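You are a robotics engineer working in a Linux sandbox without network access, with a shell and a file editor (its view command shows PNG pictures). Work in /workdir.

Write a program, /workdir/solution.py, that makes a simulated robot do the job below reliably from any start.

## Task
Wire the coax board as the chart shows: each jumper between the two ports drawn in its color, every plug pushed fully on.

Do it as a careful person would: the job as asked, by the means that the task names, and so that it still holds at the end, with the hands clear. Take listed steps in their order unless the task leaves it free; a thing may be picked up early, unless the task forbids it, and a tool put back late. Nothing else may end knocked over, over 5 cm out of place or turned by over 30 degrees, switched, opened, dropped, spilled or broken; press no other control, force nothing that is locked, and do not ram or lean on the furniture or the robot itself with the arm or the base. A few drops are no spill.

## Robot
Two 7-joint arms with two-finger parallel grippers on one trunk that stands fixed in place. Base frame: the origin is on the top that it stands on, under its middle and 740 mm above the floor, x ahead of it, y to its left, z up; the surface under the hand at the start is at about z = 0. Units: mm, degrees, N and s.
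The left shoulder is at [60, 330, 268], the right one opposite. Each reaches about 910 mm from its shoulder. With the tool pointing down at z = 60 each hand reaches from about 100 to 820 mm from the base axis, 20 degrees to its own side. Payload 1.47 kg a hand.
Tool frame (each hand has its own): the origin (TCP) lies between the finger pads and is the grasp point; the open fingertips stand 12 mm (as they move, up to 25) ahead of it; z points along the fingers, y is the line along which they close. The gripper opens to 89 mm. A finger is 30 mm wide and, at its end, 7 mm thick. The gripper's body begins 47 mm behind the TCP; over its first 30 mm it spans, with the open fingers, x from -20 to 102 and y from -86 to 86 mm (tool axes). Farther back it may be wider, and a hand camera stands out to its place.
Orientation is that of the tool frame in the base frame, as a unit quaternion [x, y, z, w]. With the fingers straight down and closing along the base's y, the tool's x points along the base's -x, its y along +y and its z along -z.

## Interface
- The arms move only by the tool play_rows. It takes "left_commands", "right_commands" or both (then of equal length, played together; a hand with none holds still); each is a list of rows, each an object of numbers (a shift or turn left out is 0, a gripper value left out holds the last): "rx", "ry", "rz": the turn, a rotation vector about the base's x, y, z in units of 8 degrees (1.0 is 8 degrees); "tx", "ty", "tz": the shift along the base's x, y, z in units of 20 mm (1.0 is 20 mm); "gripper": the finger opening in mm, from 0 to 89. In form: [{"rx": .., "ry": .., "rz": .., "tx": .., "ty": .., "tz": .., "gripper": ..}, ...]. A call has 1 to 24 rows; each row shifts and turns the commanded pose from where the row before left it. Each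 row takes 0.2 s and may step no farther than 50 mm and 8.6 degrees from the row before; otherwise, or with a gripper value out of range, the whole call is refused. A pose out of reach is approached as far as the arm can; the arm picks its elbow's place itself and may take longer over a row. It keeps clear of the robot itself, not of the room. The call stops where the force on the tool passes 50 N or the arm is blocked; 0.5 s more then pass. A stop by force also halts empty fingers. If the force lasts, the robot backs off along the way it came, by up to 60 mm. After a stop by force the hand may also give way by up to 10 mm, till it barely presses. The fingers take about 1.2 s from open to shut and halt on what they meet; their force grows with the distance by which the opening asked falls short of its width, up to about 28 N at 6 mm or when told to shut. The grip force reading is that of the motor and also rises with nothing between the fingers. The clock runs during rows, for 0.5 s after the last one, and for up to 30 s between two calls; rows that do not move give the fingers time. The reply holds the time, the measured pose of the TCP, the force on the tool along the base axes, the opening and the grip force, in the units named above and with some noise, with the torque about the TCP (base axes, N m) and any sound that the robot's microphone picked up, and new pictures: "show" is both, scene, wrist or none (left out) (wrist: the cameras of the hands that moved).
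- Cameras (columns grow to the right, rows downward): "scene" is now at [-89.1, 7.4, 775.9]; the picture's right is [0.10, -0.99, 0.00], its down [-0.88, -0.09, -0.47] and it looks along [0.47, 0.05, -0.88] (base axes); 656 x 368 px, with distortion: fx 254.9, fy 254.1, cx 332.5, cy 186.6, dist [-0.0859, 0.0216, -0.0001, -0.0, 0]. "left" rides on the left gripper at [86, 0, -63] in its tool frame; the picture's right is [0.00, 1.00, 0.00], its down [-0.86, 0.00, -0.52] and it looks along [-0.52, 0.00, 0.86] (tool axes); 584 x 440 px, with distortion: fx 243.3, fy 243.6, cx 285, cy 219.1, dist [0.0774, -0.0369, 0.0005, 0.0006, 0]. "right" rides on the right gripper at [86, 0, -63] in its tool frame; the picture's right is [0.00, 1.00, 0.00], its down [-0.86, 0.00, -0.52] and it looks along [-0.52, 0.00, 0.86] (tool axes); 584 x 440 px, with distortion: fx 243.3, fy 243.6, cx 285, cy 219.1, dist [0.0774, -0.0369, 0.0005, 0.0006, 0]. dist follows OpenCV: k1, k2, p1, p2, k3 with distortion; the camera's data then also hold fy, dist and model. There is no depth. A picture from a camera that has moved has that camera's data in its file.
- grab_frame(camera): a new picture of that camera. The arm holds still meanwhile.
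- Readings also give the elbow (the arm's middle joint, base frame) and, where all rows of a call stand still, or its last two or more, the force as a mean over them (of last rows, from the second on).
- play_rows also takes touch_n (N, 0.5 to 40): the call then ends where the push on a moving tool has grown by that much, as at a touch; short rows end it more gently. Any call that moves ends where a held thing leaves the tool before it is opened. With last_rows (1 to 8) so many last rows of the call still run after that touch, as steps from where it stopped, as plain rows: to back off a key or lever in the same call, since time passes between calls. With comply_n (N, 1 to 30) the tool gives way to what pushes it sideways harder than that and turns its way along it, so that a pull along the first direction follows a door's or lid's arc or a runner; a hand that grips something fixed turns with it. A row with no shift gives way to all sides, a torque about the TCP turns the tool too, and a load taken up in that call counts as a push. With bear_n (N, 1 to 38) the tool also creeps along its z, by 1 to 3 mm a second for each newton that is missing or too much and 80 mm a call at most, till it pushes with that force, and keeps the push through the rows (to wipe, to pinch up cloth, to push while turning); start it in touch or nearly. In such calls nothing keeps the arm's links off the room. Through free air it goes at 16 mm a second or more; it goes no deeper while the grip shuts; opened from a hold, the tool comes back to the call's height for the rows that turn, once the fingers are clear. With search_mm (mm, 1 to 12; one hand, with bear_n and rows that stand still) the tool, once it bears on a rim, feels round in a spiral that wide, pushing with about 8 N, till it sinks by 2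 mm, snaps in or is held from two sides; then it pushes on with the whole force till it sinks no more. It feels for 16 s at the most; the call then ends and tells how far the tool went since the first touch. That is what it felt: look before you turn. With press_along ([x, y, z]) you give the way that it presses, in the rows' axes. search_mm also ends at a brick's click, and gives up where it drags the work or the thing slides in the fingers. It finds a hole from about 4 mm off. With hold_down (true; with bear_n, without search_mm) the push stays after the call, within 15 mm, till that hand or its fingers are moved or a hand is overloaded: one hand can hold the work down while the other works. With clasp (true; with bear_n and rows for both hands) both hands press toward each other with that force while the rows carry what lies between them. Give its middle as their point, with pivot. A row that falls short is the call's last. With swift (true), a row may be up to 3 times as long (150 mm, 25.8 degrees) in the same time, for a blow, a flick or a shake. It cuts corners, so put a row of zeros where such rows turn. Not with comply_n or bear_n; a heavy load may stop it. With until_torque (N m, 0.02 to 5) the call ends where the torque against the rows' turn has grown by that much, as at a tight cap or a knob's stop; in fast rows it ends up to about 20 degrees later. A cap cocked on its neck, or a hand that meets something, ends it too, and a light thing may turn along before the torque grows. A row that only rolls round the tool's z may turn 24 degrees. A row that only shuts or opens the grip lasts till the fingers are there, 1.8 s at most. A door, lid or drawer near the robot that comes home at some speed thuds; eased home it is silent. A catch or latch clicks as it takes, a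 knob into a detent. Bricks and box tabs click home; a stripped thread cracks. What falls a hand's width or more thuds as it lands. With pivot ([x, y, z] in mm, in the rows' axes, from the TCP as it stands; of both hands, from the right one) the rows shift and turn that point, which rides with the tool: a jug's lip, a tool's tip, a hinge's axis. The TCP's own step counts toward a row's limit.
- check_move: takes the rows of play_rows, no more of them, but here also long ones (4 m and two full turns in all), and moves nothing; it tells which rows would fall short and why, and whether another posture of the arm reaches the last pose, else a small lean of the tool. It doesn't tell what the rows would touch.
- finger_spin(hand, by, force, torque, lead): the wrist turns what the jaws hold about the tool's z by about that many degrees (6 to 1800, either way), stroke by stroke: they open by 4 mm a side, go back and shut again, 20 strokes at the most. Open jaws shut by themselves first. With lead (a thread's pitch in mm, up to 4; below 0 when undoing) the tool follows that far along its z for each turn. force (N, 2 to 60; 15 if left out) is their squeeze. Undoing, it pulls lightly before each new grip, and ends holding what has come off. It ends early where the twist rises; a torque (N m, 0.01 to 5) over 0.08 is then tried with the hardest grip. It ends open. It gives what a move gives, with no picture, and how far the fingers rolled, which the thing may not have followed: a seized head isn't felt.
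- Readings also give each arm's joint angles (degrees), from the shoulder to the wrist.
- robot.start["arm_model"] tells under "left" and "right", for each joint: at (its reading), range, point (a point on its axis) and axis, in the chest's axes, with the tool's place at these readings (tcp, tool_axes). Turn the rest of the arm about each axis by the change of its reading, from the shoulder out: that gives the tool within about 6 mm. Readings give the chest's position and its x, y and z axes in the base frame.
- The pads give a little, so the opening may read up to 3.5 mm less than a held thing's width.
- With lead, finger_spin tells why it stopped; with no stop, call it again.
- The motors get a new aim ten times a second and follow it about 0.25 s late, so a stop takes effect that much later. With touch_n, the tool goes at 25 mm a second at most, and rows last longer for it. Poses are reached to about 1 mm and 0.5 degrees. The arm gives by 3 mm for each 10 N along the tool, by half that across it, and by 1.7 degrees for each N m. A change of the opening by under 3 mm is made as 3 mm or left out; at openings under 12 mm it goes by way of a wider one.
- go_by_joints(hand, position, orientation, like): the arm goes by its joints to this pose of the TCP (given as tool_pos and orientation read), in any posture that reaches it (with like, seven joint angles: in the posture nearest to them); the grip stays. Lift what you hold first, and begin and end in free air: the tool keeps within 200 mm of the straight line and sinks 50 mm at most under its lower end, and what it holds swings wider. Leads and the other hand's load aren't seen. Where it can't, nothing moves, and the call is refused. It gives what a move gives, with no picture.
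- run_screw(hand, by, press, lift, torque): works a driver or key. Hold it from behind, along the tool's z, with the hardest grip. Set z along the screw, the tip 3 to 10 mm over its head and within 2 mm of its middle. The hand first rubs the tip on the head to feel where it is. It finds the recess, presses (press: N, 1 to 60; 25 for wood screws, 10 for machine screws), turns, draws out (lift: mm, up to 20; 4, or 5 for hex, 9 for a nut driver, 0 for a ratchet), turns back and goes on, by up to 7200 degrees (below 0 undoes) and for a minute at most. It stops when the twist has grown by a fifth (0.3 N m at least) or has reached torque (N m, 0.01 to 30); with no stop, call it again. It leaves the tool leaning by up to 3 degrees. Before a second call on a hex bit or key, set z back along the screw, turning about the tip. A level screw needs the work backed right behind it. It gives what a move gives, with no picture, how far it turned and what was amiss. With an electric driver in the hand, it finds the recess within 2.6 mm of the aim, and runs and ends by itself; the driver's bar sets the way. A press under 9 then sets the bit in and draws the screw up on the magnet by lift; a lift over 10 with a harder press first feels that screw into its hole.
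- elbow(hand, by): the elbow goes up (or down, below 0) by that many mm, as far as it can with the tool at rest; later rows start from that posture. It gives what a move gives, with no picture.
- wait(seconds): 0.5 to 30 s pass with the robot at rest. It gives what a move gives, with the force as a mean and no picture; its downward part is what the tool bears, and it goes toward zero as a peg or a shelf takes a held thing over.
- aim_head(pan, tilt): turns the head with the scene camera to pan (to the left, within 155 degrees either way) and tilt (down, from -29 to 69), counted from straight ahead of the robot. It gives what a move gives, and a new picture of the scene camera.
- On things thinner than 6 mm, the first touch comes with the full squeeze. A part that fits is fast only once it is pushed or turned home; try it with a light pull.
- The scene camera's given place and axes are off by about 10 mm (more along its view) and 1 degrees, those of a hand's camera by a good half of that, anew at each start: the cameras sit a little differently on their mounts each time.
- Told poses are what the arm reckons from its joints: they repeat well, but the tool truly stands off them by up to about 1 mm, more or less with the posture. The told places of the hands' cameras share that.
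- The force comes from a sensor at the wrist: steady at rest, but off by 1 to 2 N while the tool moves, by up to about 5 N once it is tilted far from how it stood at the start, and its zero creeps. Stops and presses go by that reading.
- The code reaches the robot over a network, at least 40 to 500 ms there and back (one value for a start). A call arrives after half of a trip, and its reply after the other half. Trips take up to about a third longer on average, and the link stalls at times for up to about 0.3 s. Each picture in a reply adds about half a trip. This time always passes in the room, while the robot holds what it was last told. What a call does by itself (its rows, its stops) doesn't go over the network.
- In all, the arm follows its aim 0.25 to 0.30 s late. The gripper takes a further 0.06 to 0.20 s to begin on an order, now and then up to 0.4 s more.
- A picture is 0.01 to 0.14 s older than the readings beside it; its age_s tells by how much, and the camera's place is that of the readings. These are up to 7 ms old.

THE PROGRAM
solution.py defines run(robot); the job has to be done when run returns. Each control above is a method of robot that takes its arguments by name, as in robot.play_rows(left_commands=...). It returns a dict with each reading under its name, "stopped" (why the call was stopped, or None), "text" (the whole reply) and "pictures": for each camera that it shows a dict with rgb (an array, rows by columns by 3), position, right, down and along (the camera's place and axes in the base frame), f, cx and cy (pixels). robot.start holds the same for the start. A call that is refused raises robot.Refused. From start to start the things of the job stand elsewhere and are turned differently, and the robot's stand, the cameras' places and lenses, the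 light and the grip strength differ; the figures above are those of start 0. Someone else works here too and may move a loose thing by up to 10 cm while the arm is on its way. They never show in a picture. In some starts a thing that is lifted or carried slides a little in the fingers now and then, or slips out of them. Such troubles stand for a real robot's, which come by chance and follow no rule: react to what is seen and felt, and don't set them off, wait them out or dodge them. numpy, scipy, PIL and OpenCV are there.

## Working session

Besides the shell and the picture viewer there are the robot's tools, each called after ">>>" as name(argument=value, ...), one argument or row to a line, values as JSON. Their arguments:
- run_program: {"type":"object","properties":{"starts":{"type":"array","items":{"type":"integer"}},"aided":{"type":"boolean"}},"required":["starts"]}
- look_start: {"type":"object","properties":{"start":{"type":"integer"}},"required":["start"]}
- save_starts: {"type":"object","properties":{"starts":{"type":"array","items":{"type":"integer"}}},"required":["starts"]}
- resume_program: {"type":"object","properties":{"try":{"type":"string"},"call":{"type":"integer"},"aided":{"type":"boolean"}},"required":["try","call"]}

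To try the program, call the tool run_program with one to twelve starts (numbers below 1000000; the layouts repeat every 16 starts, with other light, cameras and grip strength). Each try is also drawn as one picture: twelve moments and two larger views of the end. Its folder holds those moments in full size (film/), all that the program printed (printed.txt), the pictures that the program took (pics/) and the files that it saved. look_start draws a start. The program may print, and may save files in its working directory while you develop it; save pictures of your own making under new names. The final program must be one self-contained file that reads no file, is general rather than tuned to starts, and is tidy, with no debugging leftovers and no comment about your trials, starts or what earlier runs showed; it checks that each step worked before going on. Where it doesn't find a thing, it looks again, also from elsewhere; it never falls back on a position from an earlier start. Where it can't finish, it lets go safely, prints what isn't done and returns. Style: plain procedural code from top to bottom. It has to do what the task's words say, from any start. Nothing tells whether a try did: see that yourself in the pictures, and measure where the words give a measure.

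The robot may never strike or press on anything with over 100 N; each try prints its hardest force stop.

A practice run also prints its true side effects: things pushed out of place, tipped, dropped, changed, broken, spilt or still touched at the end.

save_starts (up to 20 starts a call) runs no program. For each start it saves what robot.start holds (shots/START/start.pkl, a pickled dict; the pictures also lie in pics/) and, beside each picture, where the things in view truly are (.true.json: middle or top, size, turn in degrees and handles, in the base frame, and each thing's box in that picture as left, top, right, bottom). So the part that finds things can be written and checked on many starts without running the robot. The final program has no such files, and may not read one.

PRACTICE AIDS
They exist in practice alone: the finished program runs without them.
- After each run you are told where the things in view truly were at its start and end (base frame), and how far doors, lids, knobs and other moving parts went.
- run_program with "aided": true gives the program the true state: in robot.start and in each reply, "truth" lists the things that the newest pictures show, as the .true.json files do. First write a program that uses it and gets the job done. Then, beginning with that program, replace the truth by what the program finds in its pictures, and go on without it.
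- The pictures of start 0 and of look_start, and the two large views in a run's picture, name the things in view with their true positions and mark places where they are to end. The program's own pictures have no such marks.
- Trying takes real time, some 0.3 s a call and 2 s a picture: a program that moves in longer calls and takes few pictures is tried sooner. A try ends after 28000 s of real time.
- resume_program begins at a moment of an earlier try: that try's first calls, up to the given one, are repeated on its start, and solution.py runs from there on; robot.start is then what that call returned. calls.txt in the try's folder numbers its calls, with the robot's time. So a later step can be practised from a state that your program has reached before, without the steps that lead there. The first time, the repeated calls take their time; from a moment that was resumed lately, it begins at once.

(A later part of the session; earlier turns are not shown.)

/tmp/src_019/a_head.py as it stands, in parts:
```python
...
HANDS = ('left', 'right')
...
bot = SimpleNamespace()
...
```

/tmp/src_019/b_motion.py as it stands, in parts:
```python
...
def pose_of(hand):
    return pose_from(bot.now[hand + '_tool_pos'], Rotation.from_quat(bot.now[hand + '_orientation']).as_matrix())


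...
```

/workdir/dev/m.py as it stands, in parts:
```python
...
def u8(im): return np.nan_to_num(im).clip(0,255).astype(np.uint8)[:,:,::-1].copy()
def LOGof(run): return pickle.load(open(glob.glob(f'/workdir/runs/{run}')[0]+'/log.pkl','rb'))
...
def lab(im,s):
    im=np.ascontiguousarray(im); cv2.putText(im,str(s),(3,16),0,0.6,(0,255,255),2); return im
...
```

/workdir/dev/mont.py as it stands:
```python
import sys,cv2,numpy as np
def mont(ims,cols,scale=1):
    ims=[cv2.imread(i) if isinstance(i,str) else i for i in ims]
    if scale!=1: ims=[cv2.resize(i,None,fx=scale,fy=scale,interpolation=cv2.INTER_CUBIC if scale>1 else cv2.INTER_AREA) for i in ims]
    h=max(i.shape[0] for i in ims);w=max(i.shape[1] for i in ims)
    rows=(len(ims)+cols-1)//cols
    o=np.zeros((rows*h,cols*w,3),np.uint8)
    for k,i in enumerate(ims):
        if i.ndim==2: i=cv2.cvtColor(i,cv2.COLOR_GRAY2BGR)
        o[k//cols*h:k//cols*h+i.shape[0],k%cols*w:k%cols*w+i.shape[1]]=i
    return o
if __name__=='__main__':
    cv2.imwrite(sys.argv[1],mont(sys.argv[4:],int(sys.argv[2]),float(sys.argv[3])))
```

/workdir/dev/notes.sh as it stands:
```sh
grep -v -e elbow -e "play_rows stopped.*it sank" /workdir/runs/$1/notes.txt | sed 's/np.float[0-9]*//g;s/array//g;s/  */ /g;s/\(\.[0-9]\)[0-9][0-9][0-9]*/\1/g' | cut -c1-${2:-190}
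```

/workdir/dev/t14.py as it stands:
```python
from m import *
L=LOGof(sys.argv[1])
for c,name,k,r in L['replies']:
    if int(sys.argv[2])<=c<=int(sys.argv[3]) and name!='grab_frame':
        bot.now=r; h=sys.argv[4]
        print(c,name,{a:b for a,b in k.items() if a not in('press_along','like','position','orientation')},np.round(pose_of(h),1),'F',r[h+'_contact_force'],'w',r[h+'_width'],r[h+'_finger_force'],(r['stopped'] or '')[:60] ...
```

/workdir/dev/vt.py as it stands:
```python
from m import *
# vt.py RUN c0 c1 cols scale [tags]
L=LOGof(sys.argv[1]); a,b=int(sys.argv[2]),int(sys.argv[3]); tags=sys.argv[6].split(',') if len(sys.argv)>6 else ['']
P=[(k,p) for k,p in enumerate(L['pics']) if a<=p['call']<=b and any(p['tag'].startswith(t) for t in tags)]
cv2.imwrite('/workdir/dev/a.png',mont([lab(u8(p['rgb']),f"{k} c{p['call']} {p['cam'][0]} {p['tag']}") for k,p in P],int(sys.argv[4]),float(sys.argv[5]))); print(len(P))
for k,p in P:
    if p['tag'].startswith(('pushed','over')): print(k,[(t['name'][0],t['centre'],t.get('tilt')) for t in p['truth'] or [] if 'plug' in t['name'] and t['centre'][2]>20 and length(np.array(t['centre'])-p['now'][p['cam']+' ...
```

```bash
cd /workdir/dev && python3 t14.py 019_start68 149 153 left | cut -c1-170; python3 t14.py 019_start68 178 196 left | cut -c1-170; sh notes.sh 019_start65 150 | grep -e HOOKED -e bare -e TROUBLE | head -12; python3 t14.py 019_start65 261 269 left | cut -c1-170
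```

```text
149 play_rows {'bear_n': 28, 'search_mm': 5} [253.4 409.2  74.4  79.5  39.9  -0. ] F [-0.5, 0.6, -1.0] w 14.1 28.2 stopped in row 3 (right hand): it sank and bears again,
150 play_rows {} [253.3 409.1  74.3  79.5  39.9  -0. ] F [-0.5, 0.4, -1.1] w 27.9 0.1  None
151 play_rows {'touch_n': 6} [255.1 418.4 216.1  79.6  39.7   0. ] F [0.3, 0.5, -2.5] w 27.9 0.2 stopped in row 13 (left hand): the force on the tool changed None
152 play_rows {'touch_n': 6} [253.  374.3 211.1  79.7  39.6   0.4] F [0.2, 1.6, -4.8] w 27.9 0.1 stopped in row 6 (left hand): the force on the tool changed  None
153 play_rows {'touch_n': 6} [243.4 350.8 203.3  79.8  39.4   0.5] F [1.2, 4.3, -8.3] w 27.9 0.3 stopped in row 4 (left hand): the force on the tool changed  None
178 play_rows {'touch_n': 12} [286.9 315.7 190.1  83.1  39.    3.7] F [-1.6, 3.7, -5.8] w 27.6 0.1 stopped in row 6 (left hand): the force on the tool changed  None
179 play_rows {'touch_n': 6} [287.1 320.8 194.5  82.5  39.1   3.4] F [-1.6, 3.8, -6.2] w 27.6 0.1 stopped in row 3 (left hand): the force on the tool changed  None
180 play_rows {'touch_n': 6} [255.3 352.3 197.6  82.6  39.2   3.5] F [1.5, 1.1, -4.0] w 28.3 0.5 stopped in row 6 (left hand): the force on the tool changed  None
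181 play_rows {'touch_n': 6} [291.3 326.  194.5  82.6  39.2   3.3] F [-1.2, 2.2, -4.1] w 27.9 0.1 stopped in row 6 (left hand): the force on the tool changed  None
182 play_rows {'touch_n': 12} [248.4 333.6 193.2  83.3  39.2   3.9] F [4.6, 3.2, -7.0] w 28.9 2.0 stopped in row 6 (left hand): the force on the tool changed  None
183 play_rows {'touch_n': 6} [250.1 340.9 197.6  83.3  39.3   4. ] F [3.6, 2.4, -6.3] w 28.9 1.8 stopped in row 3 (left hand): the force on the tool changed  None
184 play_rows {'touch_n': 6} [293.9 347.4 206.4  82.5  39.3   3.2] F [0.4, 1.5, -4.0] w 27.9 0.3 stopped in row 7 (left hand): the force on the tool changed  None
185 play_rows {'touch_n': 6} [298.5 327.6 199.   83.   39.4   3.8] F [-1.2, 3.3, -6.0] w 27.9 0.0 stopped in row 4 (left hand): the force on the tool changed  None
186 play_rows {'touch_n': 12} [266.6 357.4 204.8  83.1  39.1   3.8] F [1.6, 1.6, -6.6] w 28.3 0.9 stopped in row 7 (left hand): the force on the tool changed  None
187 play_rows {'touch_n': 6} [266.7 359.8 206.1  83.1  39.2   3.9] F [1.9, 1.8, -8.1] w 28.3 0.4 stopped in row 2 (left hand): the force on the tool changed  None
188 play_rows {'touch_n': 6} [311.9 354.5 209.1  82.7  39.    3.4] F [-0.2, 1.1, -3.7] w 27.9 0.1 stopped in row 6 (left hand): the force on the tool changed  None
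189 play_rows {'touch_n': 6} [305.4 343.2 207.   83.2  39.    4. ] F [1.5, 3.0, -7.4] w 28.3 0.3 stopped in row 3 (left hand): the force on the tool changed  None
190 play_rows {'touch_n': 12} [324.2 358.5 216.2  82.5  39.    3.3] F [-0.2, 0.2, -1.1] w 27.9 0.0 stopped in row 5 (left hand): the force on the tool changed  pop
191 play_rows {'touch_n': 6} [327.  367.7 248.1  82.6  38.9   3.7] F [0.3, 1.0, -5.0] w 27.9 0.3  None
192 play_rows {} [327.  367.8 248.   82.6  39.    3.6] F [0.3, 0.9, -4.5] w 27.9 0.6  None
193 play_rows {'touch_n': 6} [327.  367.8 248.1  82.6  39.    3.6] F [0.2, 0.8, -4.4] w 27.9 0.3  None
194 go_by_joints {'hand': 'left'} [326.8 367.3 248.   82.7  38.5   3.6] F [-0.2, 0.4, -2.0] w 27.9 0.0  None
195 play_rows {} [277.8 573.3 420.   91.7   0.4   0.2] F [-0.2, 0.1, -0.2] w 27.9 0.0  thud
196 play_rows {} [144.9 648.7 419.9 175.1  -0.   -0.3] F [-0.2, -0.1, -0.2] w 27.9 0.1  None
[234 685s] TROUBLE red jumper the hanging plug could not be taken ['go_on', 'wire', 'take_hanging']
[263 775s] HOOKED left [387.2 159. 198.6 63.85 39.28 -0.04] [-0.2, -1.0, -2.6]
[264 778s] HOOKED left [379. 136.7 202.6 63.88 39.37 0.03] [0.0, -0.4, -2.3]
[265 780s] HOOKED left [378.6 137.2 204.7 63.88 39.37 0.03] [-0.2, -0.3, -4.8]
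[268 792s] HOOKED right [259.1 167.3 232.8 -65.09 38.48 -0.48] [0.1, -0.1, -1.3]
[415 1258s] bare [0. 0. 0. 0. 0. 2. 0. 2. 2. 0. 4. 0. 0.]
[419 1274s] TROUBLE red jumper there is no clear way for the arm ['go_on', 'regroup', 'take_standing', 'reach', 'plan']
[419 1274s] TROUBLE red jumper there is no clear way for the arm ['go_on', 'regroup', 'take_standing', 'reach', 'plan']
[419 1274s] TROUBLE red jumper there is no clear way for the arm ['go_on', 'regroup', 'take_standing', 'reach', 'plan']
[419 1274s] TROUBLE red jumper there is no clear way for the arm ['go_on', 'regroup', 'take_standing', 'reach', 'plan']
[419 1274s] TROUBLE laying the red jumper down there is no clear way for the arm ['give_up', 'regroup', 'take_standing', 'reach', 'plan']
[419 1274s] TROUBLE laying the red jumper down there is no clear way for the arm ['give_up', 'regroup', 'take_standing', 'reach', 'plan']
261 play_rows {'bear_n': 28, 'search_mm': 5} [384.  150.6  74.4  63.9  39.4   0.2] F [0.1, -0.6, -0.1] w 14.4 27.6 stopped in row 3 (right hand): it sank and bears again,
262 play_rows {} [383.9 150.6  74.3  63.9  39.4   0.2] F [0.4, -0.7, -0.1] w 27.5 0.1  None
263 play_rows {'touch_n': 6} [387.2 159.  198.6  63.9  39.3  -0. ] F [-0.2, -1.0, -2.6] w 27.5 0.2 stopped in row 11 (left hand): the force on the tool changed None
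264 play_rows {'touch_n': 6} [379.  136.7 202.6  63.9  39.4   0. ] F [0.0, -0.4, -2.3] w 27.5 0.7 stopped in row 4 (left hand): the force on the tool changed  None
265 play_rows {'touch_n': 6} [378.6 137.2 204.7  63.9  39.4   0. ] F [-0.2, -0.3, -4.8] w 27.5 0.2 stopped in row 2 (left hand): the force on the tool changed  None
266 play_rows {'touch_n': 12} [379.5 137.2 250.8  63.8  39.4  -0.1] F [-1.3, -0.2, -2.9] w 27.5 1.4  pop
267 play_rows {} [379.4 137.  250.7  63.9  39.4   0. ] F [-0.5, -0.5, -2.5] w 27.5 0.2  None
268 play_rows {'touch_n': 6} [379.4 137.1 251.   63.9  39.4   0.2] F [-0.2, -0.5, -0.5] w 27.5 1.1 stopped in row 14 (right hand): the force on the tool change None
269 play_rows {} [351.  450.7 419.9  75.3   0.    0. ] F [0.2, -0.5, -0.6] w 27.5 0.1  None
```

View /workdir/runs/019_start68/film.png

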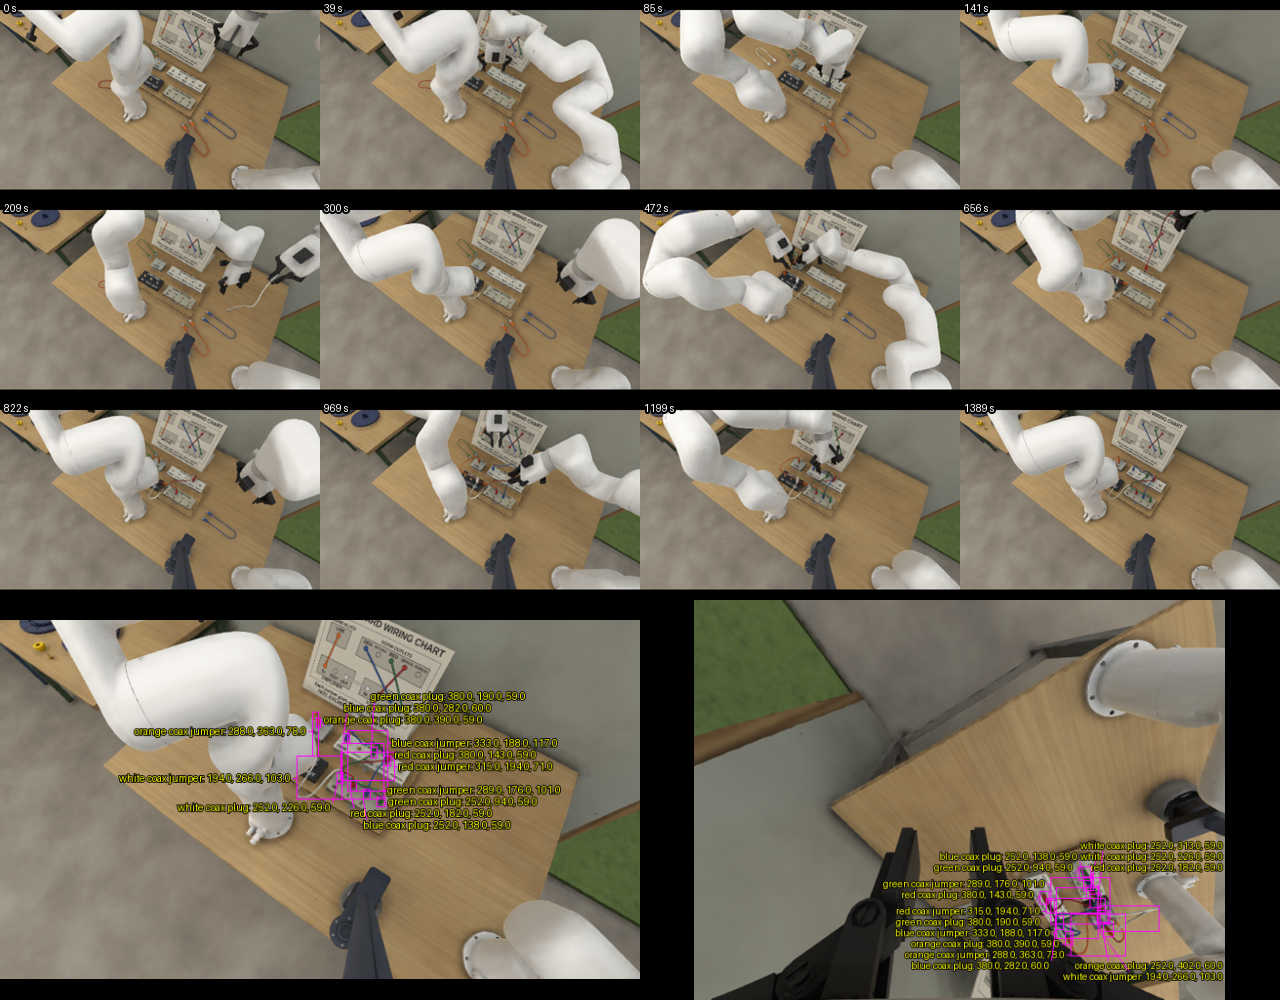

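```bash
cd /workdir && diff /tmp/src_018/f_survey.py src/f_survey.py; diff /tmp/src_018/h_hand.py src/h_hand.py | cut -c1-200; cd dev; python3 t14.py 018_start49 100 112 left | cut -c1-130
```

```text
15c15
<     """Opens a hand and, if it is low, draws it back from whatever is between its fingers."""
---
>     """Opens a hand and, if it is low, lifts it gently. Where a cable holds it back, it gives way till that slips off."""
19,23c19,33
<     now = pose_of(hand)
<     if now[2] < 140:
<         options = [(cost, [backed(now, back), shifted(backed(now, back), rise * UP)])
<                    for cost, back, rise in ((0, 70, 60), (8, 40, 85), (16, 15, 105))]
<         travel(plan({hand: options}, free=(1,))[1], 20)
---
>     ways = [(cost, backed(pose_of(hand), back)) for cost, back in ((0, 15), (5, 40), (10, 70))]
>     for limit in (6, 6, 6, 12):
>         if pose_of(hand)[2] > 230:
>             return
>         options = [(cost + lower / 5, [first, np.r_[first[:2], max(250 - lower, first[2] + 10), first[3:]]])
>                    for cost, first in ways for lower in (0, 60)]
>         corners = plan({hand: options}, free=(1,))[1]
>         try:
>             return travel(corners, 20, touch_n=limit)
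>         except Trouble:
>             now = pose_of(hand)
>             way = unit(np.multiply(bot.now[hand + '_contact_force'], [1, 1, 0]) / 2 - toward(now[3]))
>             note('HOOKED', hand, now, bot.now[hand + '_contact_force'])
>             ways = [(cost, shifted(now, step * way - sink * UP)) for cost, step, sink in ((0, 45, 10), (5, 25, 0), (10, 0, 0))]
>     raise Trouble('the ' + hand + ' hand is caught')
8c8
<     best = np.argmax(clear.clip(0, 160) - (left - 540).clip(0) - (325 - right).clip(0) - .1 * left)
---
>     best = np.argmax(.6 * clear.clip(0, 160) + room_gaps(spots + 135 * UP, 0).clip(0, 200) - (left - 540).clip(0) - (325 - right).clip(0) - .1 * left)
43c43
<     travel(plan({hand: options}, hanging=(3, 5), free=(1, 2, 3))[1], 32)
---
>     travel(plan({hand: options}, hanging=(3, 5), free=(1, 2, 3), either_way=True)[1], 32)
54c54
<             sights = target - (np.array([toward(yaw) for yaw in yaws[[0, -1]]]) + .5 * UP)[:, None] * np.linspace(0, 2 * target[2], 12)[:, None]
---
>             sights = target - (toward(yaws[[0, -1]]) + .5 * UP)[:, None] * np.linspace(0, 2 * target[2], 12)[:, None]
57c57
<             options.append((cost, [view_pose(target, 240, yaw, tilt, tilt - 19) for yaw in yaws]))
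---
>             options.append((cost, [view_pose(target, 240, yaw, tilt, tilt - 19) for yaw in (*yaws, own_side(hand))]))
69c69
<     move(hand, *poses[1:], speed=40)
---
>     move(hand, *poses[1:5], speed=40)
87c87,88
<         options.append((((yaw - own_side(hand)) / 45) ** 2 + 8 * np.exp(-gap / 6),
---
>         beside_holder = max(0, 85 - abs(wrap(yaw - bearing(pose_of(OTHER[hand])[:3] - plug.middle))))
>         options.append((((yaw - own_side(hand)) / 45) ** 2 + 8 * np.exp(-gap / 6) + .6 * beside_holder,
122c123
<         if again.fit < .68 - .03 * count or length(again.middle - plug.middle) > 2:
---
>         if again.fit < (.71 - .03 * count) * plug.fit or length(again.middle - plug.middle) > 2:
100 play_rows {} [299.  506.6 127.4  90.3   9.9   0.2] F [0.1, 0.3, 0.3] w 88.9 0.0  None
102 play_rows {} [379.4 506.3 128.7  89.7  10.1  -0.2] F [-0.4, 0.1, 0.1] w 88.9 0.0  None
104 play_rows {} [338.2 492.5 100.5  60.7  -0.2  -0.1] F [-0.1, 0.1, 0.3] w 24.2 0.1  None
106 play_rows {} [339.1 491.9  46.2  60.6   0.2   0.1] F [-0.2, -0.7, 0.8] w 23.8 0.0  None
107 play_rows {'touch_n': 10} [339.7 492.2  29.1  61.1  -0.1  -0.2] F [0.0, -2.9, 7.2] w 24.6 1.5  None
108 play_rows {} [338.4 493.3  30.4  61.2  -0.1   0.1] F [-4.3, 0.4, 10.1] w 16.0 27.8  None
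109 play_rows {} [339.2 492.1 392.7  61.2  -0.1  -0.1] F [-0.1, 0.0, -0.2] w 0.0 19.9  thud
110 play_rows {} [329.8 223.6 469.7  53.   -1.   -0.3] F [-0.1, 0.4, 0.1] w 0.0 19.9  None
111 play_rows {} [325.4  86.9 470.  -31.  -14.7   0. ] F [-0.1, 0.1, 0.0] w 0.0 20.0  None
112 play_rows {} [ 321.9  -22.3  400.  -100.3  -24.8    0.4] F [-0.2, 0.1, 0.3] w 0.0 20.2  None
```

```bash
cd /workdir/dev; python3 vt.py 019_start68 139 152 2 1 over,pushed; cat m.py; ls -la ../runs/019_start68/film; head -c 600 ../runs/019_start68/calls.txt
```

```text
2
35 []
36 []
import sys,glob,pickle,time; sys.path.insert(0,'/workdir/dev')
exec(''.join(open(f).read() for f in sorted(glob.glob('/workdir/src/[a-y]_*.py'))))
from cam import pics,load
from mont import mont
np.set_printoptions(precision=2,suppress=True,linewidth=170)
def u8(im): return np.nan_to_num(im).clip(0,255).astype(np.uint8)[:,:,::-1].copy()
def LOGof(run): return pickle.load(open(glob.glob(f'/workdir/runs/{run}')[0]+'/log.pkl','rb'))
def setup(L,p):
    st=L['start']; bot.arms={h:build_arm(st,h) for h in HANDS} if 'arm_model' in st else None; bot.head=st['pictures']['scene']['position'] if 'scene' in st.get('pictures',{}) else (-95,30,775)
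    bot.now=p['now']; bot.loose=[]
    for a,b in p['state'].items(): setattr(bot,a,b)
    if 'seated' in p['state']: bot.plugged=dict.fromkeys(bot.seated,True); bot.wiring=dict(orange=[6,12],white=[3,4],red=[2,8],blue=[1,11],green=[0,9])
    for h in (bot.held or {}).values():
        if h and not hasattr(h,'along'): h.along=18
    return view_of(p,bot.fix.get(p['cam'],np.zeros(6)))
def lab(im,s):
    im=np.ascontiguousarray(im); cv2.putText(im,str(s),(3,16),0,0.6,(0,255,255),2); return im
def draw_plug(im,v,plug,sc=1,col=(255,0,255)):
    for u in project(v,outline(v,plug)[0]): cv2.circle(im,tuple(np.round((u+.5)*sc).astype(int).tolist()),1,col,-1)
def crop(v,plug,half=30,sc=4):
    im=cv2.resize(u8(v.rgb),None,fx=sc,fy=sc,interpolation=cv2.INTER_CUBIC); draw_plug(im,v,plug,sc)
    u=project(v,plug.mouth+22*plug.axis)*sc; r=int(half*v.f/length(v.place-plug.mouth)*sc)
    return cv2.resize(cv2.getRectSubPix(im,(2*r,2*r),tuple(map(float,u))),(300,300),interpolation=cv2.INTER_AREA)
total 2892
drwxr-xr-x 2 agent agent   4096 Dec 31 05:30 .
drwxr-xr-x 4 agent agent   4096 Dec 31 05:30 ..
-rw-r--r-- 1 agent agent 266819 Jan  1  1970 00_0s.png
-rw-r--r-- 1 agent agent 239115 Jan  1  1970 01_39s.png
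-rw-r--r-- 1 agent agent 234287 Jan  1  1970 02_85s.png
-rw-r--r-- 1 agent agent 235049 Jan  1  1970 03_141s.png
-rw-r--r-- 1 agent agent 249007 Jan  1  1970 04_209s.png
-rw-r--r-- 1 agent agent 246626 Jan  1  1970 05_300s.png
-rw-r--r-- 1 agent agent 239119 Jan  1  1970 06_472s.png
-rw-r--r-- 1 agent agent 240457 Jan  1  1970 07_656s.png
-rw-r--r-- 1 agent agent 243665 Jan  1  1970 08_822s.png
-rw-r--r-- 1 agent agent 242672 Jan  1  1970 09_969s.png
-rw-r--r-- 1 agent agent 232796 Jan  1  1970 10_1199s.png
-rw-r--r-- 1 agent agent 256434 Jan  1  1970 11_1389s.png
1 3.8 s play_rows
2 5.6 s play_rows
3 7.6 s play_rows
4 11.7 s play_rows
5 12.1 s grab_frame
6 17.6 s play_rows
7 21.3 s play_rows
8 21.7 s grab_frame
9 28.8 s play_rows
10 33.9 s play_rows
11 34.2 s grab_frame
12 39.4 s play_rows
13 39.8 s grab_frame
14 44.9 s play_rows
15 49.6 s play_rows
16 49.9 s grab_frame
17 55.4 s play_rows
18 60.3 s play_rows
19 62.7 s go_by_joints
20 68.2 s play_rows
21 73.1 s play_rows
22 73.5 s grab_frame
23 78.8 s play_rows
24 79.2 s grab_frame
25 85.1 s play_rows
26 85.4 s grab_frame
27 91.0 s play_rows
28 95.9 s play_rows
29 104.5 s play_rows
30 104.8 s grab_fram
```

```bash
cd /workdir/dev; for s in 64 65 66 67 71 74 78; do echo == $s; sh notes.sh 019_start$s 150 | grep -B7 "could not be taken" | grep -e "hang " -e hang3 -e TROUB | cut -c1-150 | awk '{print}' | tail -4; done; python3 vt.py 019_start65 200 235 4 .55 hang
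```

```text
== 64
[299 838s] hang left [229.77 -75.42 97.36] [ 285.1 -107.5 383.9 -29.97 24.94 -0.22] []
[304 849s] hang left [229.77 -75.42 97.36] [ 285. -107.3 383.8 -29.97 24.94 -0.22] []
[311 864s] hang left [229.77 -75.42 97.36] [ 285.1 -107.5 383.9 -29.97 24.94 -0.22] []
[311 864s] TROUBLE orange jumper the hanging plug could not be taken ['go_on', 'wire', 'take_hanging']
== 65
[222 660s] hang left [ 304.64 -110.77 70.02] [ 360.1 -142.9 356.6 -30.03 24.88 0.02] []
[228 672s] hang left [ 304.64 -110.77 70.02] [ 360.2 -143. 356.7 -30.03 24.88 0.02] []
[234 685s] hang left [ 304.64 -110.77 70.02] [ 360.1 -142.9 356.7 -30.03 24.88 0.02] []
[234 685s] TROUBLE red jumper the hanging plug could not be taken ['go_on', 'wire', 'take_hanging']
== 66
[447 1171s] hang left [ 285.26 -101.44 70.44] [ 340.1 -133.4 356.9 -30.26 24.76 0. ] []
[453 1181s] hang left [ 285.26 -101.44 70.44] [ 340.2 -133.6 356.9 -30.24 24.79 0.12] []
[459 1192s] hang left [ 285.26 -101.44 70.44] [ 340.3 -133.5 356.9 -30.26 24.76 0. ] []
[459 1192s] TROUBLE green jumper the hanging plug could not be taken ['go_on', 'wire', 'take_hanging']
== 67
[204 519s] hang left [ 305.75 -110.6 70.11] [ 359.2 -138.5 356.1 -29.77 25.39 0.19] []
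[210 529s] hang left [ 305.75 -110.6 70.11] [ 361.8 -143.1 356.3 -29.76 25.28 0.22] []
[216 539s] hang left [ 305.75 -110.6 70.11] [ 361.8 -143. 356.3 -29.76 25.28 0.22] []
[216 539s] TROUBLE red jumper the hanging plug could not be taken ['go_on', 'wire', 'take_hanging']
== 71
[440 1193s] hang left [ 306.03 -111.25 69.51] [ 361.2 -143.4 356. -30.15 25.28 0.13] []
[446 1203s] hang left [ 306.03 -111.25 69.51] [ 361.3 -143.5 356. -30.15 25.28 0.13] []
[452 1214s] hang left [ 306.03 -111.25 69.51] [ 361.3 -143.4 356. -30.15 25.28 0.13] []
[452 1214s] TROUBLE green jumper the hanging plug could not be taken ['go_on', 'wire', 'take_hanging']
== 74
[253 666s] hang3 [ 0.08 -0. 0.03] [-0.37 -0.09 0.92] 0.9 1.0
[262 683s] hang left [ 310.83 -129.93 76.49] [ 361.5 -144. 356.7 -29.99 25.16 0.2 ] [(([ 310.68, -129.82, 76.11]), ([-0.37, -0.12, 0.92]), (0.96), (1.
[264 687s] hang3 [-0.05 0.04 0.2 ] [-0.37 -0.11 0.92] 0.9 1.0
[268 695s] TROUBLE red jumper the hanging plug could not be taken ['go_on', 'wire', 'take_hanging']
== 78
[294 842s] hang left [ 304.55 -112.39 69.88] [ 360.3 -144.1 356.4 -29.55 24.86 0.02] []
[299 851s] hang left [ 304.55 -112.39 69.88] [ 360.2 -144. 356.3 -29.55 24.86 0.02] []
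[304 858s] hang left [ 304.55 -112.39 69.88] [ 360.3 -144.1 356.4 -29.55 24.86 0.02] []
[304 858s] TROUBLE blue jumper the hanging plug could not be taken ['go_on', 'wire', 'take_hanging']
12
```

View /workdir/dev/a.png

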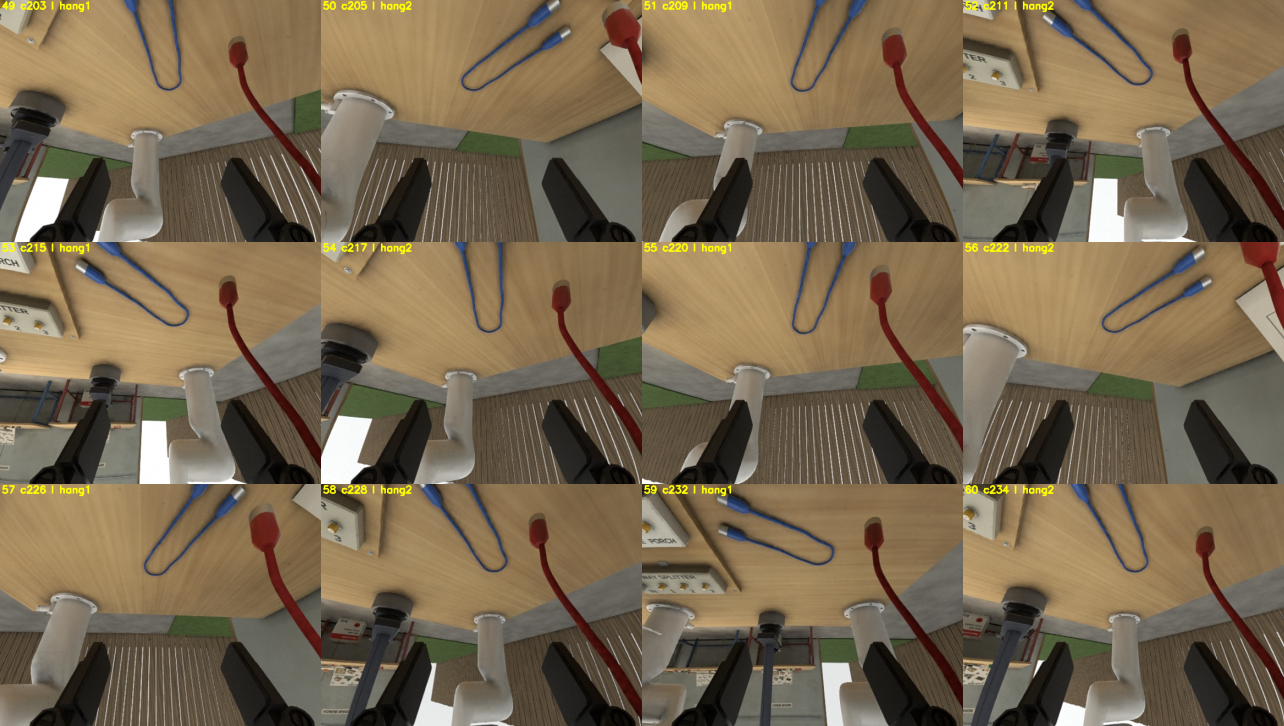

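```bash
cd /workdir/dev; cat > t27.py <<'E'
from m import *
# both hands' poses per call
L=LOGof(sys.argv[1])
for c,name,k,r in L['replies']:
    if int(sys.argv[2])<=c<=int(sys.argv[3]) and name!='grab_frame':
        bot.now=r
        print(c,name[:4],*[f"{h[0]} {np.round(pose_of(h)).astype(int).tolist()} w{r[h+'_width']:.0f} F{np.round(r[h+'_contact_force']).astype(int).tolist()}".replace(', ',',') for h in HANDS],(r['stopped'] or '')[:30],r.get('heard') or '')
E
python3 t27.py 019_start65 193 206; echo; python3 t27.py 019_start78 268 282; for r in 018 019; do echo $r; for f in ../runs/${r}_start*/notes.txt; do grep "hang " $f | sed 's/np.float[0-9]*//g;s/array//g;s/  */ /g;s/\[ /[/g' | awk '{gsub(/[\[\]]/," "); print $4, int($11/10+(($11>0)?.5:-.5))*10, ($12>0?"+":"-"), (NF>13?"seen":"none")}' | uniq; done | sort | uniq -c | awk '{printf "%s; ",$0}' | sed 's/  */ /g'; echo; done
```

```text
193 play l [321,-23,395,-100,-25,0] w15 F[0,0,0] r [300,-115,84,-81,44,-2] w46 F[0,0,0]  
194 play l [321,-23,395,-100,-25,0] w15 F[0,-1,0] r [300,-115,84,-81,44,-2] w15 F[0,0,0]  
196 play l [340,-69,125,-130,-30,0] w15 F[0,0,0] r [360,-143,357,-30,25,0] w15 F[0,0,0]  
197 play l [341,-69,125,-130,-30,0] w60 F[0,0,0] r [360,-143,357,-30,25,0] w15 F[0,0,0]  
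198 play l [385,-15,125,-130,-30,0] w60 F[0,-1,0] r [360,-143,357,-30,25,0] w15 F[0,0,0]  
199 play l [396,-6,160,-95,-19,-3] w89 F[0,-1,0] r [360,-143,357,-30,25,0] w15 F[0,0,0]  
200 play l [376,-28,187,-23,6,-1] w89 F[0,0,-1] r [360,-143,357,-30,25,0] w15 F[0,0,0]  
201 play l [355,-51,213,50,30,0] w89 F[0,-1,0] r [360,-143,357,-30,25,0] w15 F[0,0,0]  
202 wait l [355,-51,213,50,30,0] w89 F[0,0,0] r [360,-143,357,-30,25,0] w15 F[0,0,0]  
204 play l [277,-37,213,110,30,0] w89 F[1,-1,0] r [360,-143,357,-30,25,0] w15 F[0,0,0]  
206 go_b l [278,-37,212,110,30,0] w89 F[0,-1,0] r [360,-143,357,-30,25,0] w15 F[0,0,0]  

268 play l [320,-24,396,-100,-25,0] w15 F[0,0,0] r [300,-117,81,-82,42,-2] w46 F[0,0,1]  
269 play l [320,-24,396,-100,-25,0] w15 F[0,0,0] r [300,-117,81,-82,42,-2] w15 F[0,0,1]  
271 play l [340,-70,125,-130,-30,0] w15 F[-1,1,0] r [361,-144,356,-30,25,0] w15 F[0,0,0]  
272 play l [340,-70,125,-130,-30,0] w60 F[-1,1,0] r [360,-144,356,-30,25,0] w15 F[0,0,0]  
273 play l [385,-16,125,-130,-30,0] w60 F[-1,0,0] r [360,-144,356,-30,25,0] w15 F[0,0,0]  
274 play l [386,-20,158,-58,-8,1] w89 F[0,1,0] r [360,-144,356,-30,25,0] w15 F[0,0,1]  
275 play l [369,-67,212,35,30,0] w89 F[-2,0,0] r [360,-144,356,-30,25,0] w15 F[1,1,0]  
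276 wait l [369,-68,212,35,30,0] w89 F[-2,1,0] r [360,-144,356,-30,25,0] w15 F[1,0,0]  
278 play l [297,-35,213,95,30,0] w89 F[0,0,0] r [360,-144,356,-30,25,0] w15 F[0,1,0]  
280 play l [272,-42,212,115,30,0] w89 F[0,0,0] r [360,-144,356,-30,25,0] w15 F[0,1,1]  
281 wait l [272,-42,212,115,30,0] w89 F[0,0,0] r [360,-144,356,-30,25,0] w15 F[0,1,1]  
018
 1 left -110 + seen; 52 left -80 + seen; 3 left 100 - seen; 4 right -100 - none; 42 right -100 - seen; 1 right -150 - seen; 1 right 50 + none; 1 right 50 + seen; 1 right 60 + none; 2 right 80 + none; 16 right 80 + seen; 
019
 1 left -110 + seen; 10 left -30 + none; 31 left -30 + seen; 2 left -60 + seen; 1 left -80 + none; 29 left -80 + seen; 1 left 100 - none; 6 left 100 - seen; 2 right -100 - none; 39 right -100 - seen; 5 right 30 + seen; 3 right 50 + seen; 1 right 60 + seen; 1 right 80 + none; 18 right 80 + seen; 
```

```bash
cd /workdir/dev; for s in 64 80 66 67 71 72 77 78 70; do echo == $s; sh notes.sh 019_start$s 175 | grep -v "^c$" | grep -B6 -e "does not go on" -e "fell short" | grep -e "push " -e "ports" -e TROUB | sed 's/TROUBLE \(.\{50\}\).*/\1/' | cut -c1-140; done
```

```text
== 64
[129 342s] ports [404.52 85.27 74.18 80. 37.98 0. ] [246.45 93.28 74.55 -80. 37.98 0. ]
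[134 370s] push left 28 5 [404.46 79.47 35.53] [82.49 38.02 1.88] 14.3 None [2.2, 2.3, -0.2]
[137 390s] push left 28 9 [399.95 70.3 34.27] [81.63 34.72 0.95] 14.0 None [-3.7, -7.6, -0.3]
[138 390s] green jumper the plug does not go on BED ['go_on',
== 80
[381 1076s] ports [280.03 138. 74. 50. 37.93 0. ] [469.67 137.03 74.38 -95. 37.82 0. ]
[386 1099s] push left 28 5 [276.07 132.33 42.58] [50.26 37.75 0.32] 14.8 None [0.4, 0.3, -4.9]
[389 1118s] push left 38 1 [276.21 132.19 43.15] [50.64 36.64 -0.34] 14.8 None [-0.2, -0.1, 0.2]
[394 1142s] push left 38 1 [281.63 139.99 68.62] [50.6 24.96 0.17] 4.4 None [0.6, -0.6, -1.0]
[395 1142s] blue jumper the plug does not go on splitter 2 ['g
[496 1462s] ports [463.49 326.74 74.37 80. 38.05 0. ] [545.3 211.08 73.44 -95. 37.93 0. ]
[501 1492s] push left 28 5 [461.61 313.02 35.07] [79.77 39.91 1.56] 13.7 None [0.4, -5.2, -4.0]
[504 1514s] push left 28 9 [466.73 303.82 35.96] [75.97 34.6 0.31] 13.7 None [6.2, -11.4, -0.2]
[505 1514s] orange jumper the plug does not go on amplifier IN
== 66
[134 344s] ports [256.27 318.32 74.67 50. 37.84 0. ] [257.73 219.4 74.63 -50. 37.99 0. ]
[139 359s] push left 28 5 [251.61 312.1 39.94] [50.06 39.01 0.71] 14.8 snap [0.6, 0.2, -7.4]
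[142 369s] push right 28 5 [264.48 219.96 37.22] [-48.9 37.19 0.66] 13.7 None [10.5, -5.1, -13.5
[145 380s] push right 28 9 [265.06 222.33 37. ] [-49.16 35.12 -0.2 ] 13.7 None [11.9, -3.2, -13.4
[146 380s] white jumper the plug does not go on splitter IN [
== 67
[235 587s] ports [385.16 149.32 74.75 50. 38.03 0. ] [253.92 175.2 74.16 -65. 37.83 0. ]
[240 600s] push left 28 5 [380.6 143.92 40.73] [49.62 38.9 0.23] 14.4 snap [0.9, 0.5, -7.5]
[243 612s] push right 28 5 [251.79 181.94 38.29] [-63.89 39.29 1.45] 13.6 None [0.1, -1.3, -1.5]
[246 623s] push right 28 9 [251.95 181.48 38.36] [-64.95 36.69 0.57] 13.6 None [0.5, -1.6, -1.2]
[247 623s] red jumper the plug does not go on splitter 1 ['go
== 71
[223 577s] ports [250.13 410.45 74.03 110. 37.83 0. ] [381.67 382.17 74.53 -80. 38.02 0. ]
[229 594s] push left 28 5 [252.4 403.07 39.35] [110.12 39.09 0.67] 14.8 snap [-0.3, 1.0, -6.6]
[232 606s] push right 28 5 [379.79 388.23 42.85] [-79.16 40.51 0.54] 14.3 None [0.2, -2.0, -4.2]
[235 625s] push right 38 1 [379.88 388.19 41.42] [-80.08 35.29 0.94] 14.3 None [-0.6, -0.5, -2.1]
[238 628s] orange jumper the right hand fell short ['go_on', 
== 72
[136 358s] ports [253.26 410. 74.65 80. 38.07 0. ] [382.58 384.55 75.1 -65. 37.87 0. ]
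[142 375s] push left 28 5 [252.01 403.18 40.42] [79.8 38.88 0.1 ] 14.1 snap [0.2, 0.7, -7.9]
[145 383s] push right 28 5 [380.18 389.62 44.2 ] [-63.11 40. 2.43] 14.7 None [-0.4, -2.5, -4.1]
[148 403s] push right 38 1 [380.27 389.42 43.01] [-64.26 35.09 -1.32] 14.7 None [0.1, -0.1, -1.7]
[153 426s] push right 38 1 [382.41 380.8 65.82] [-65.65 25.04 0.48] 4.5 None [-0.1, 0.4, -0.9]
[154 426s] orange jumper the plug does not go on LINE ['go_on
== 77
[343 1096s] ports [434.73 194.21 75.07 35. 38.11 0. ] [304.61 86.87 74.98 -65. 38.11 0. ]
[348 1126s] push left 28 5 [422.38 186.57 35.06] [33.66 37.55 0.02] 14.7 None [-6.6, -3.9, -0.2]
[351 1147s] push left 28 9 [420.15 186.13 34.71] [30.92 34.01 -0. ] 13.4 None [-7.7, -4.1, -1.6]
[352 1147s] green jumper the plug does not go on BED ['go_on',
== 78
[138 395s] ports [253.23 409.35 74.47 80. 37.9 0. ] [383.67 384. 74.16 -65. 38.11 0. ]
[144 412s] push left 28 5 [251.71 401.87 39.4 ] [80.52 40.16 0.77] 14.5 snap [0.6, 1.4, -8.0]
[147 420s] push right 28 5 [380.17 389.84 43.5 ] [-63.24 39.98 2.56] 14.7 None [-0.5, -2.1, -3.6]
[150 439s] push right 38 1 [380.19 389.58 41.01] [-65.39 35.22 -0.77] 14.7 None [-0.5, -0.2, -2.7]
[153 442s] orange jumper the right hand fell short ['go_on', 
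== 70
[415 1218s] ports [388.26 283.42 74.38 5. 37.62 0. ] [253.34 130.99 73.95 -80. 38.06 0. ]
[421 1245s] push left 28 5 [379.51 282.97 31.95] [ 5.78 37.48 0.27] 14.8 None [-1.4, -0.4, 0.0]
[424 1259s] push left 28 9 [384.55 284.54 31.64] [ 3.48 33.15 -0.76] 14.8 None [2.0, 1.9, 0.1]
[425 1259s] blue jumper the plug does not go on DEN ['go_on', 
```

```bash
cd /workdir; diff /tmp/src_018/i_push.py src/i_push.py | grep "^<" | cut -c1-170; cd dev; for r in 018 019; do echo $r; cat ../runs/${r}_start*/notes.txt | grep "] push " | awk '{print $4,$5,$6,($0~/snap/?"snap":"no")}' | sort | uniq -c; done
```

```text
<     choices, options = [(port, turn) for port in ports for turn in range(-135, 136, 15)], {hand: [] for hand in HANDS}
<     for hand in HANDS:
<         for port, turn in choices:
<             yaw = own_side(hand) + turn
<             over = port_pose(hand, port, yaw, 68)
<             high = np.r_[over[:2] + 20 * toward(yaw)[:2], 275, over[3:]]
<             halfway = np.r_[(pose_of(hand)[:3] + high[:3]) / 2, own_side(hand) + turn / 2, 25, 0]
<             options[hand].append((.02 * abs(turn), [halfway, high, over, port_pose(hand, port, yaw, SEATED_Z)]))
<     return {hand: choices[index[hand]][0] for hand in HANDS}
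<         if snapped or part_way and (FIRST_PUSH > 20 and press(hand, 38, 1) or press_collar(hand, port)):
<             bot.plugged.pop(port)
<                 grasp = grasps[reach(hand, [(0, [shifted(backed(grasp, 60), 80 * UP), backed(grasp, 60), grasp]) for grasp in grasps], 28)]
<             move(hand, backed(grasp, 60), grasp, speed=12)
<                 bot.held[hand] = SimpleNamespace(mouth=HOLD_MOUTH, axis=HOLD_AXIS, along=18, ready=True, port=port)
018
      4 left 28 5 no
     59 left 28 5 snap
      1 left 28 9 snap
      3 left 38 1 snap
      8 right 28 5 no
     55 right 28 5 snap
      7 right 38 1 no
      5 right 38 1 snap
019
     11 left 28 5 no
     59 left 28 5 snap
      4 left 28 9 no
      1 left 28 9 snap
      3 left 38 1 no
      5 left 38 1 snap
     13 right 28 5 no
     52 right 28 5 snap
      2 right 28 9 no
      7 right 38 1 no
      8 right 38 1 snap
```

```bash
cd /workdir/dev; cat > t28.py <<'E'
from m import *
# montage of (run, call range, tags)
ims=[]
for spec in sys.argv[3:]:
    run,a,b,tags=spec.split(':'); L=LOGof(run if '_' in run else '019_start'+run)
    ims+=[lab(u8(p['rgb']),f"{run[-2:]} c{p['call']} {p['cam'][0]} {p['tag']}") for p in L['pics'] if int(a)<=p['call']<=int(b) and p['tag'].startswith(tuple(tags.split(',')))]
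cv2.imwrite('/workdir/dev/a.png',mont(ims,int(sys.argv[1]),float(sys.argv[2]))); print(len(ims))
E
python3 t28.py 3 .8 64:125:136:held,over,pushed 77:338:350:held,over,pushed 70:416:423:over,pushed 80:497:503:over
```

```text
9
```

View /workdir/dev/a.png

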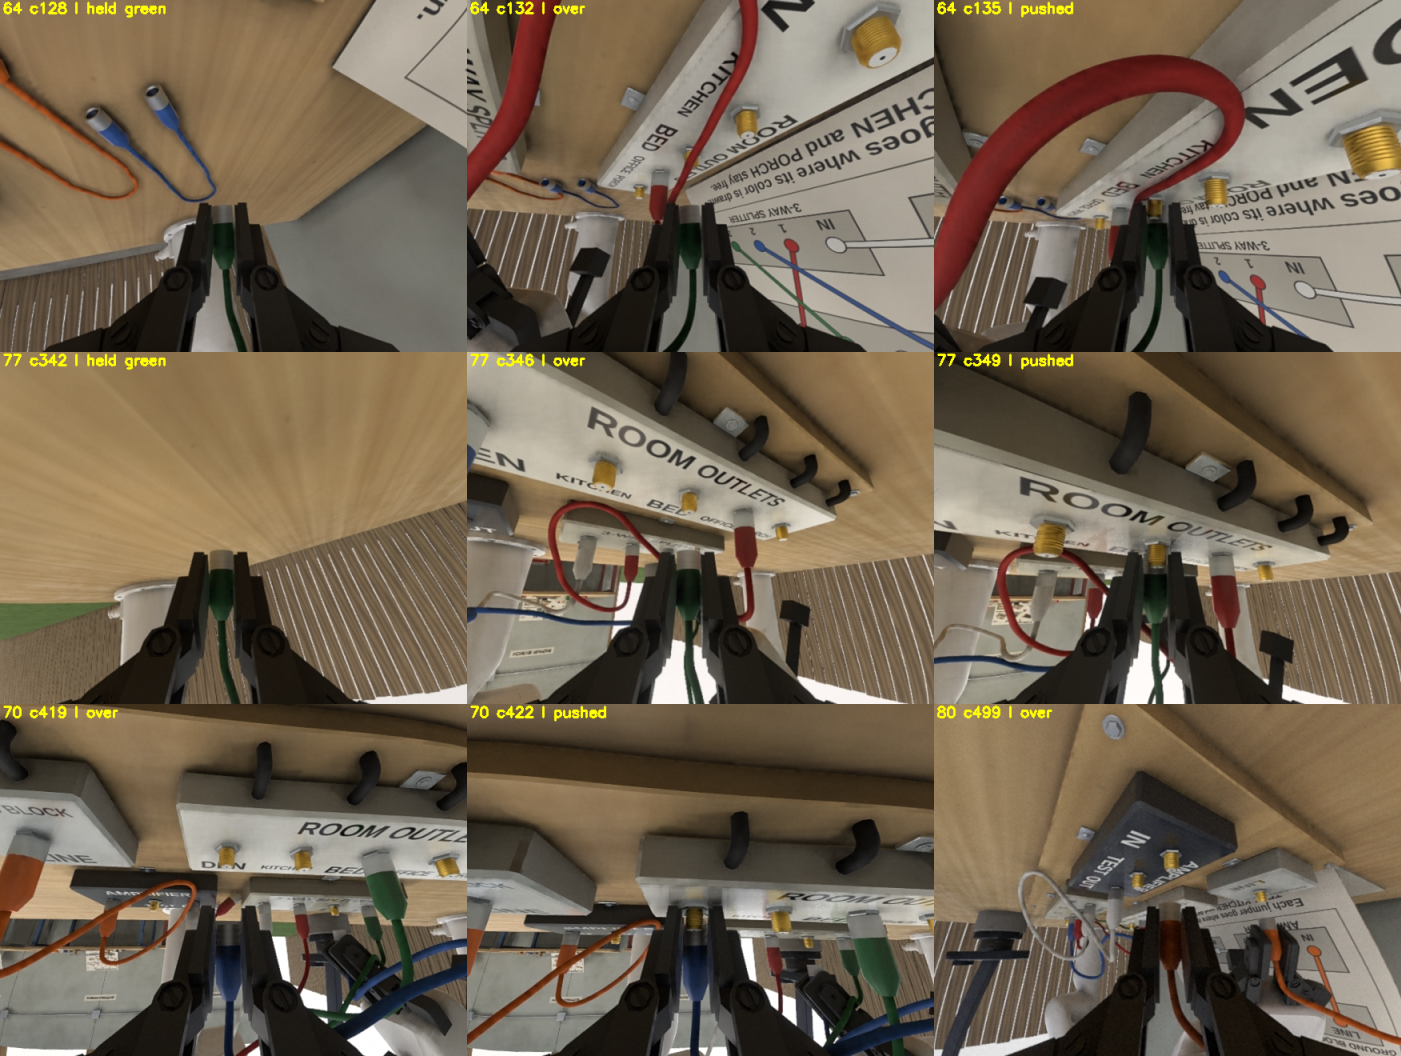

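```bash
cd /workdir/dev; cat > t29.py <<'E'
from m import *
# zoomed fingers
ims=[]
for spec in sys.argv[2:]:
    run,a,b,cam=spec.split(':'); L=LOGof(run if '_' in run else '019_start'+run)
    ims+=[lab(cv2.resize(u8(p['rgb'])[215:400,225:335],None,fx=1.7,fy=1.7,interpolation=cv2.INTER_CUBIC),f"{run[-2:]} c{p['call']} {p['tag'][:4]}") for p in L['pics'] if int(a)<=p['call']<=int(b) and p['cam'][0]==cam and p['tag'].startswith(('held','over','pushed'))]
cv2.imwrite('/workdir/dev/a.png',mont(ims,int(sys.argv[1]),1)); print(len(ims))
E
python3 t29.py 7 64:105:138:l 77:320:352:l 70:385:425:l 80:470:505:l; sh notes.sh 019_start77 230 | grep -v "^c$" | grep -B9 "push left 28 5 .422"| cut -c1-200; python3 t27.py 019_start77 341 348
```

```text
16
[322 1036s] hang right [ 306.44 -112.08 69.44] [ 321.5 -26.5 391.2 -100.09 -25. 0.16] [(([ 297.95, -109.45, 67.18]), ([ 0.05, -0.07, 1. ]), (0.97), (0.99))]
[322 1036s] near -80 1.9
[324 1039s] hang3 [ 0.07 -0.24 0.23] [ 0.05 -0.07 1. ] 0.9 0.9
[326 1045s] took 14.7 28.2
[337 1082s] hang left [ 305.53 -111.5 69.39] [ 360.7 -143.8 356.4 -30.12 24.91 0.12] [(([ 320.93, -111.95, 69.8 ]), ([-0.21, 0. , 0.98]), (0.97), (1.0))]
[337 1082s] near 65 36.8
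[339 1086s] hang3 [0.04 0.02 0.29] [-0.21 0.01 0.98] 0.9 0.9
[341 1091s] took 14.7 27.5
[343 1096s] ports [434.73 194.21 75.07 35. 38.11 0. ] [304.61 86.87 74.98 -65. 38.11 0. ]
[348 1126s] push left 28 5 [422.38 186.57 35.06] [33.66 37.55 0.02] 14.7 None [-6.6, -3.9, -0.2]
341 play l [320,-106,86,57,33,-13] w15 F[0,0,0] r [361,-144,356,-30,25,0] w14 F[1,-1,0]  
343 play l [320,-27,275,80,38,0] w15 F[0,0,-1] r [321,-195,275,-80,38,0] w14 F[1,-1,0]  
344 play l [451,206,275,35,38,0] w15 F[0,0,0] r [313,69,275,-65,38,0] w14 F[2,-1,-1]  
345 play l [435,194,103,35,38,0] w15 F[0,0,0] r [304,87,103,-65,38,0] w14 F[2,-1,0]  
347 play l [434,194,89,35,37,0] w15 F[0,0,0] r [305,87,103,-65,38,0] w14 F[2,-1,0]  
348 play l [428,190,70,34,38,0] w15 F[1,0,8] r [305,87,103,-65,38,0] w14 F[2,-1,0]  
```

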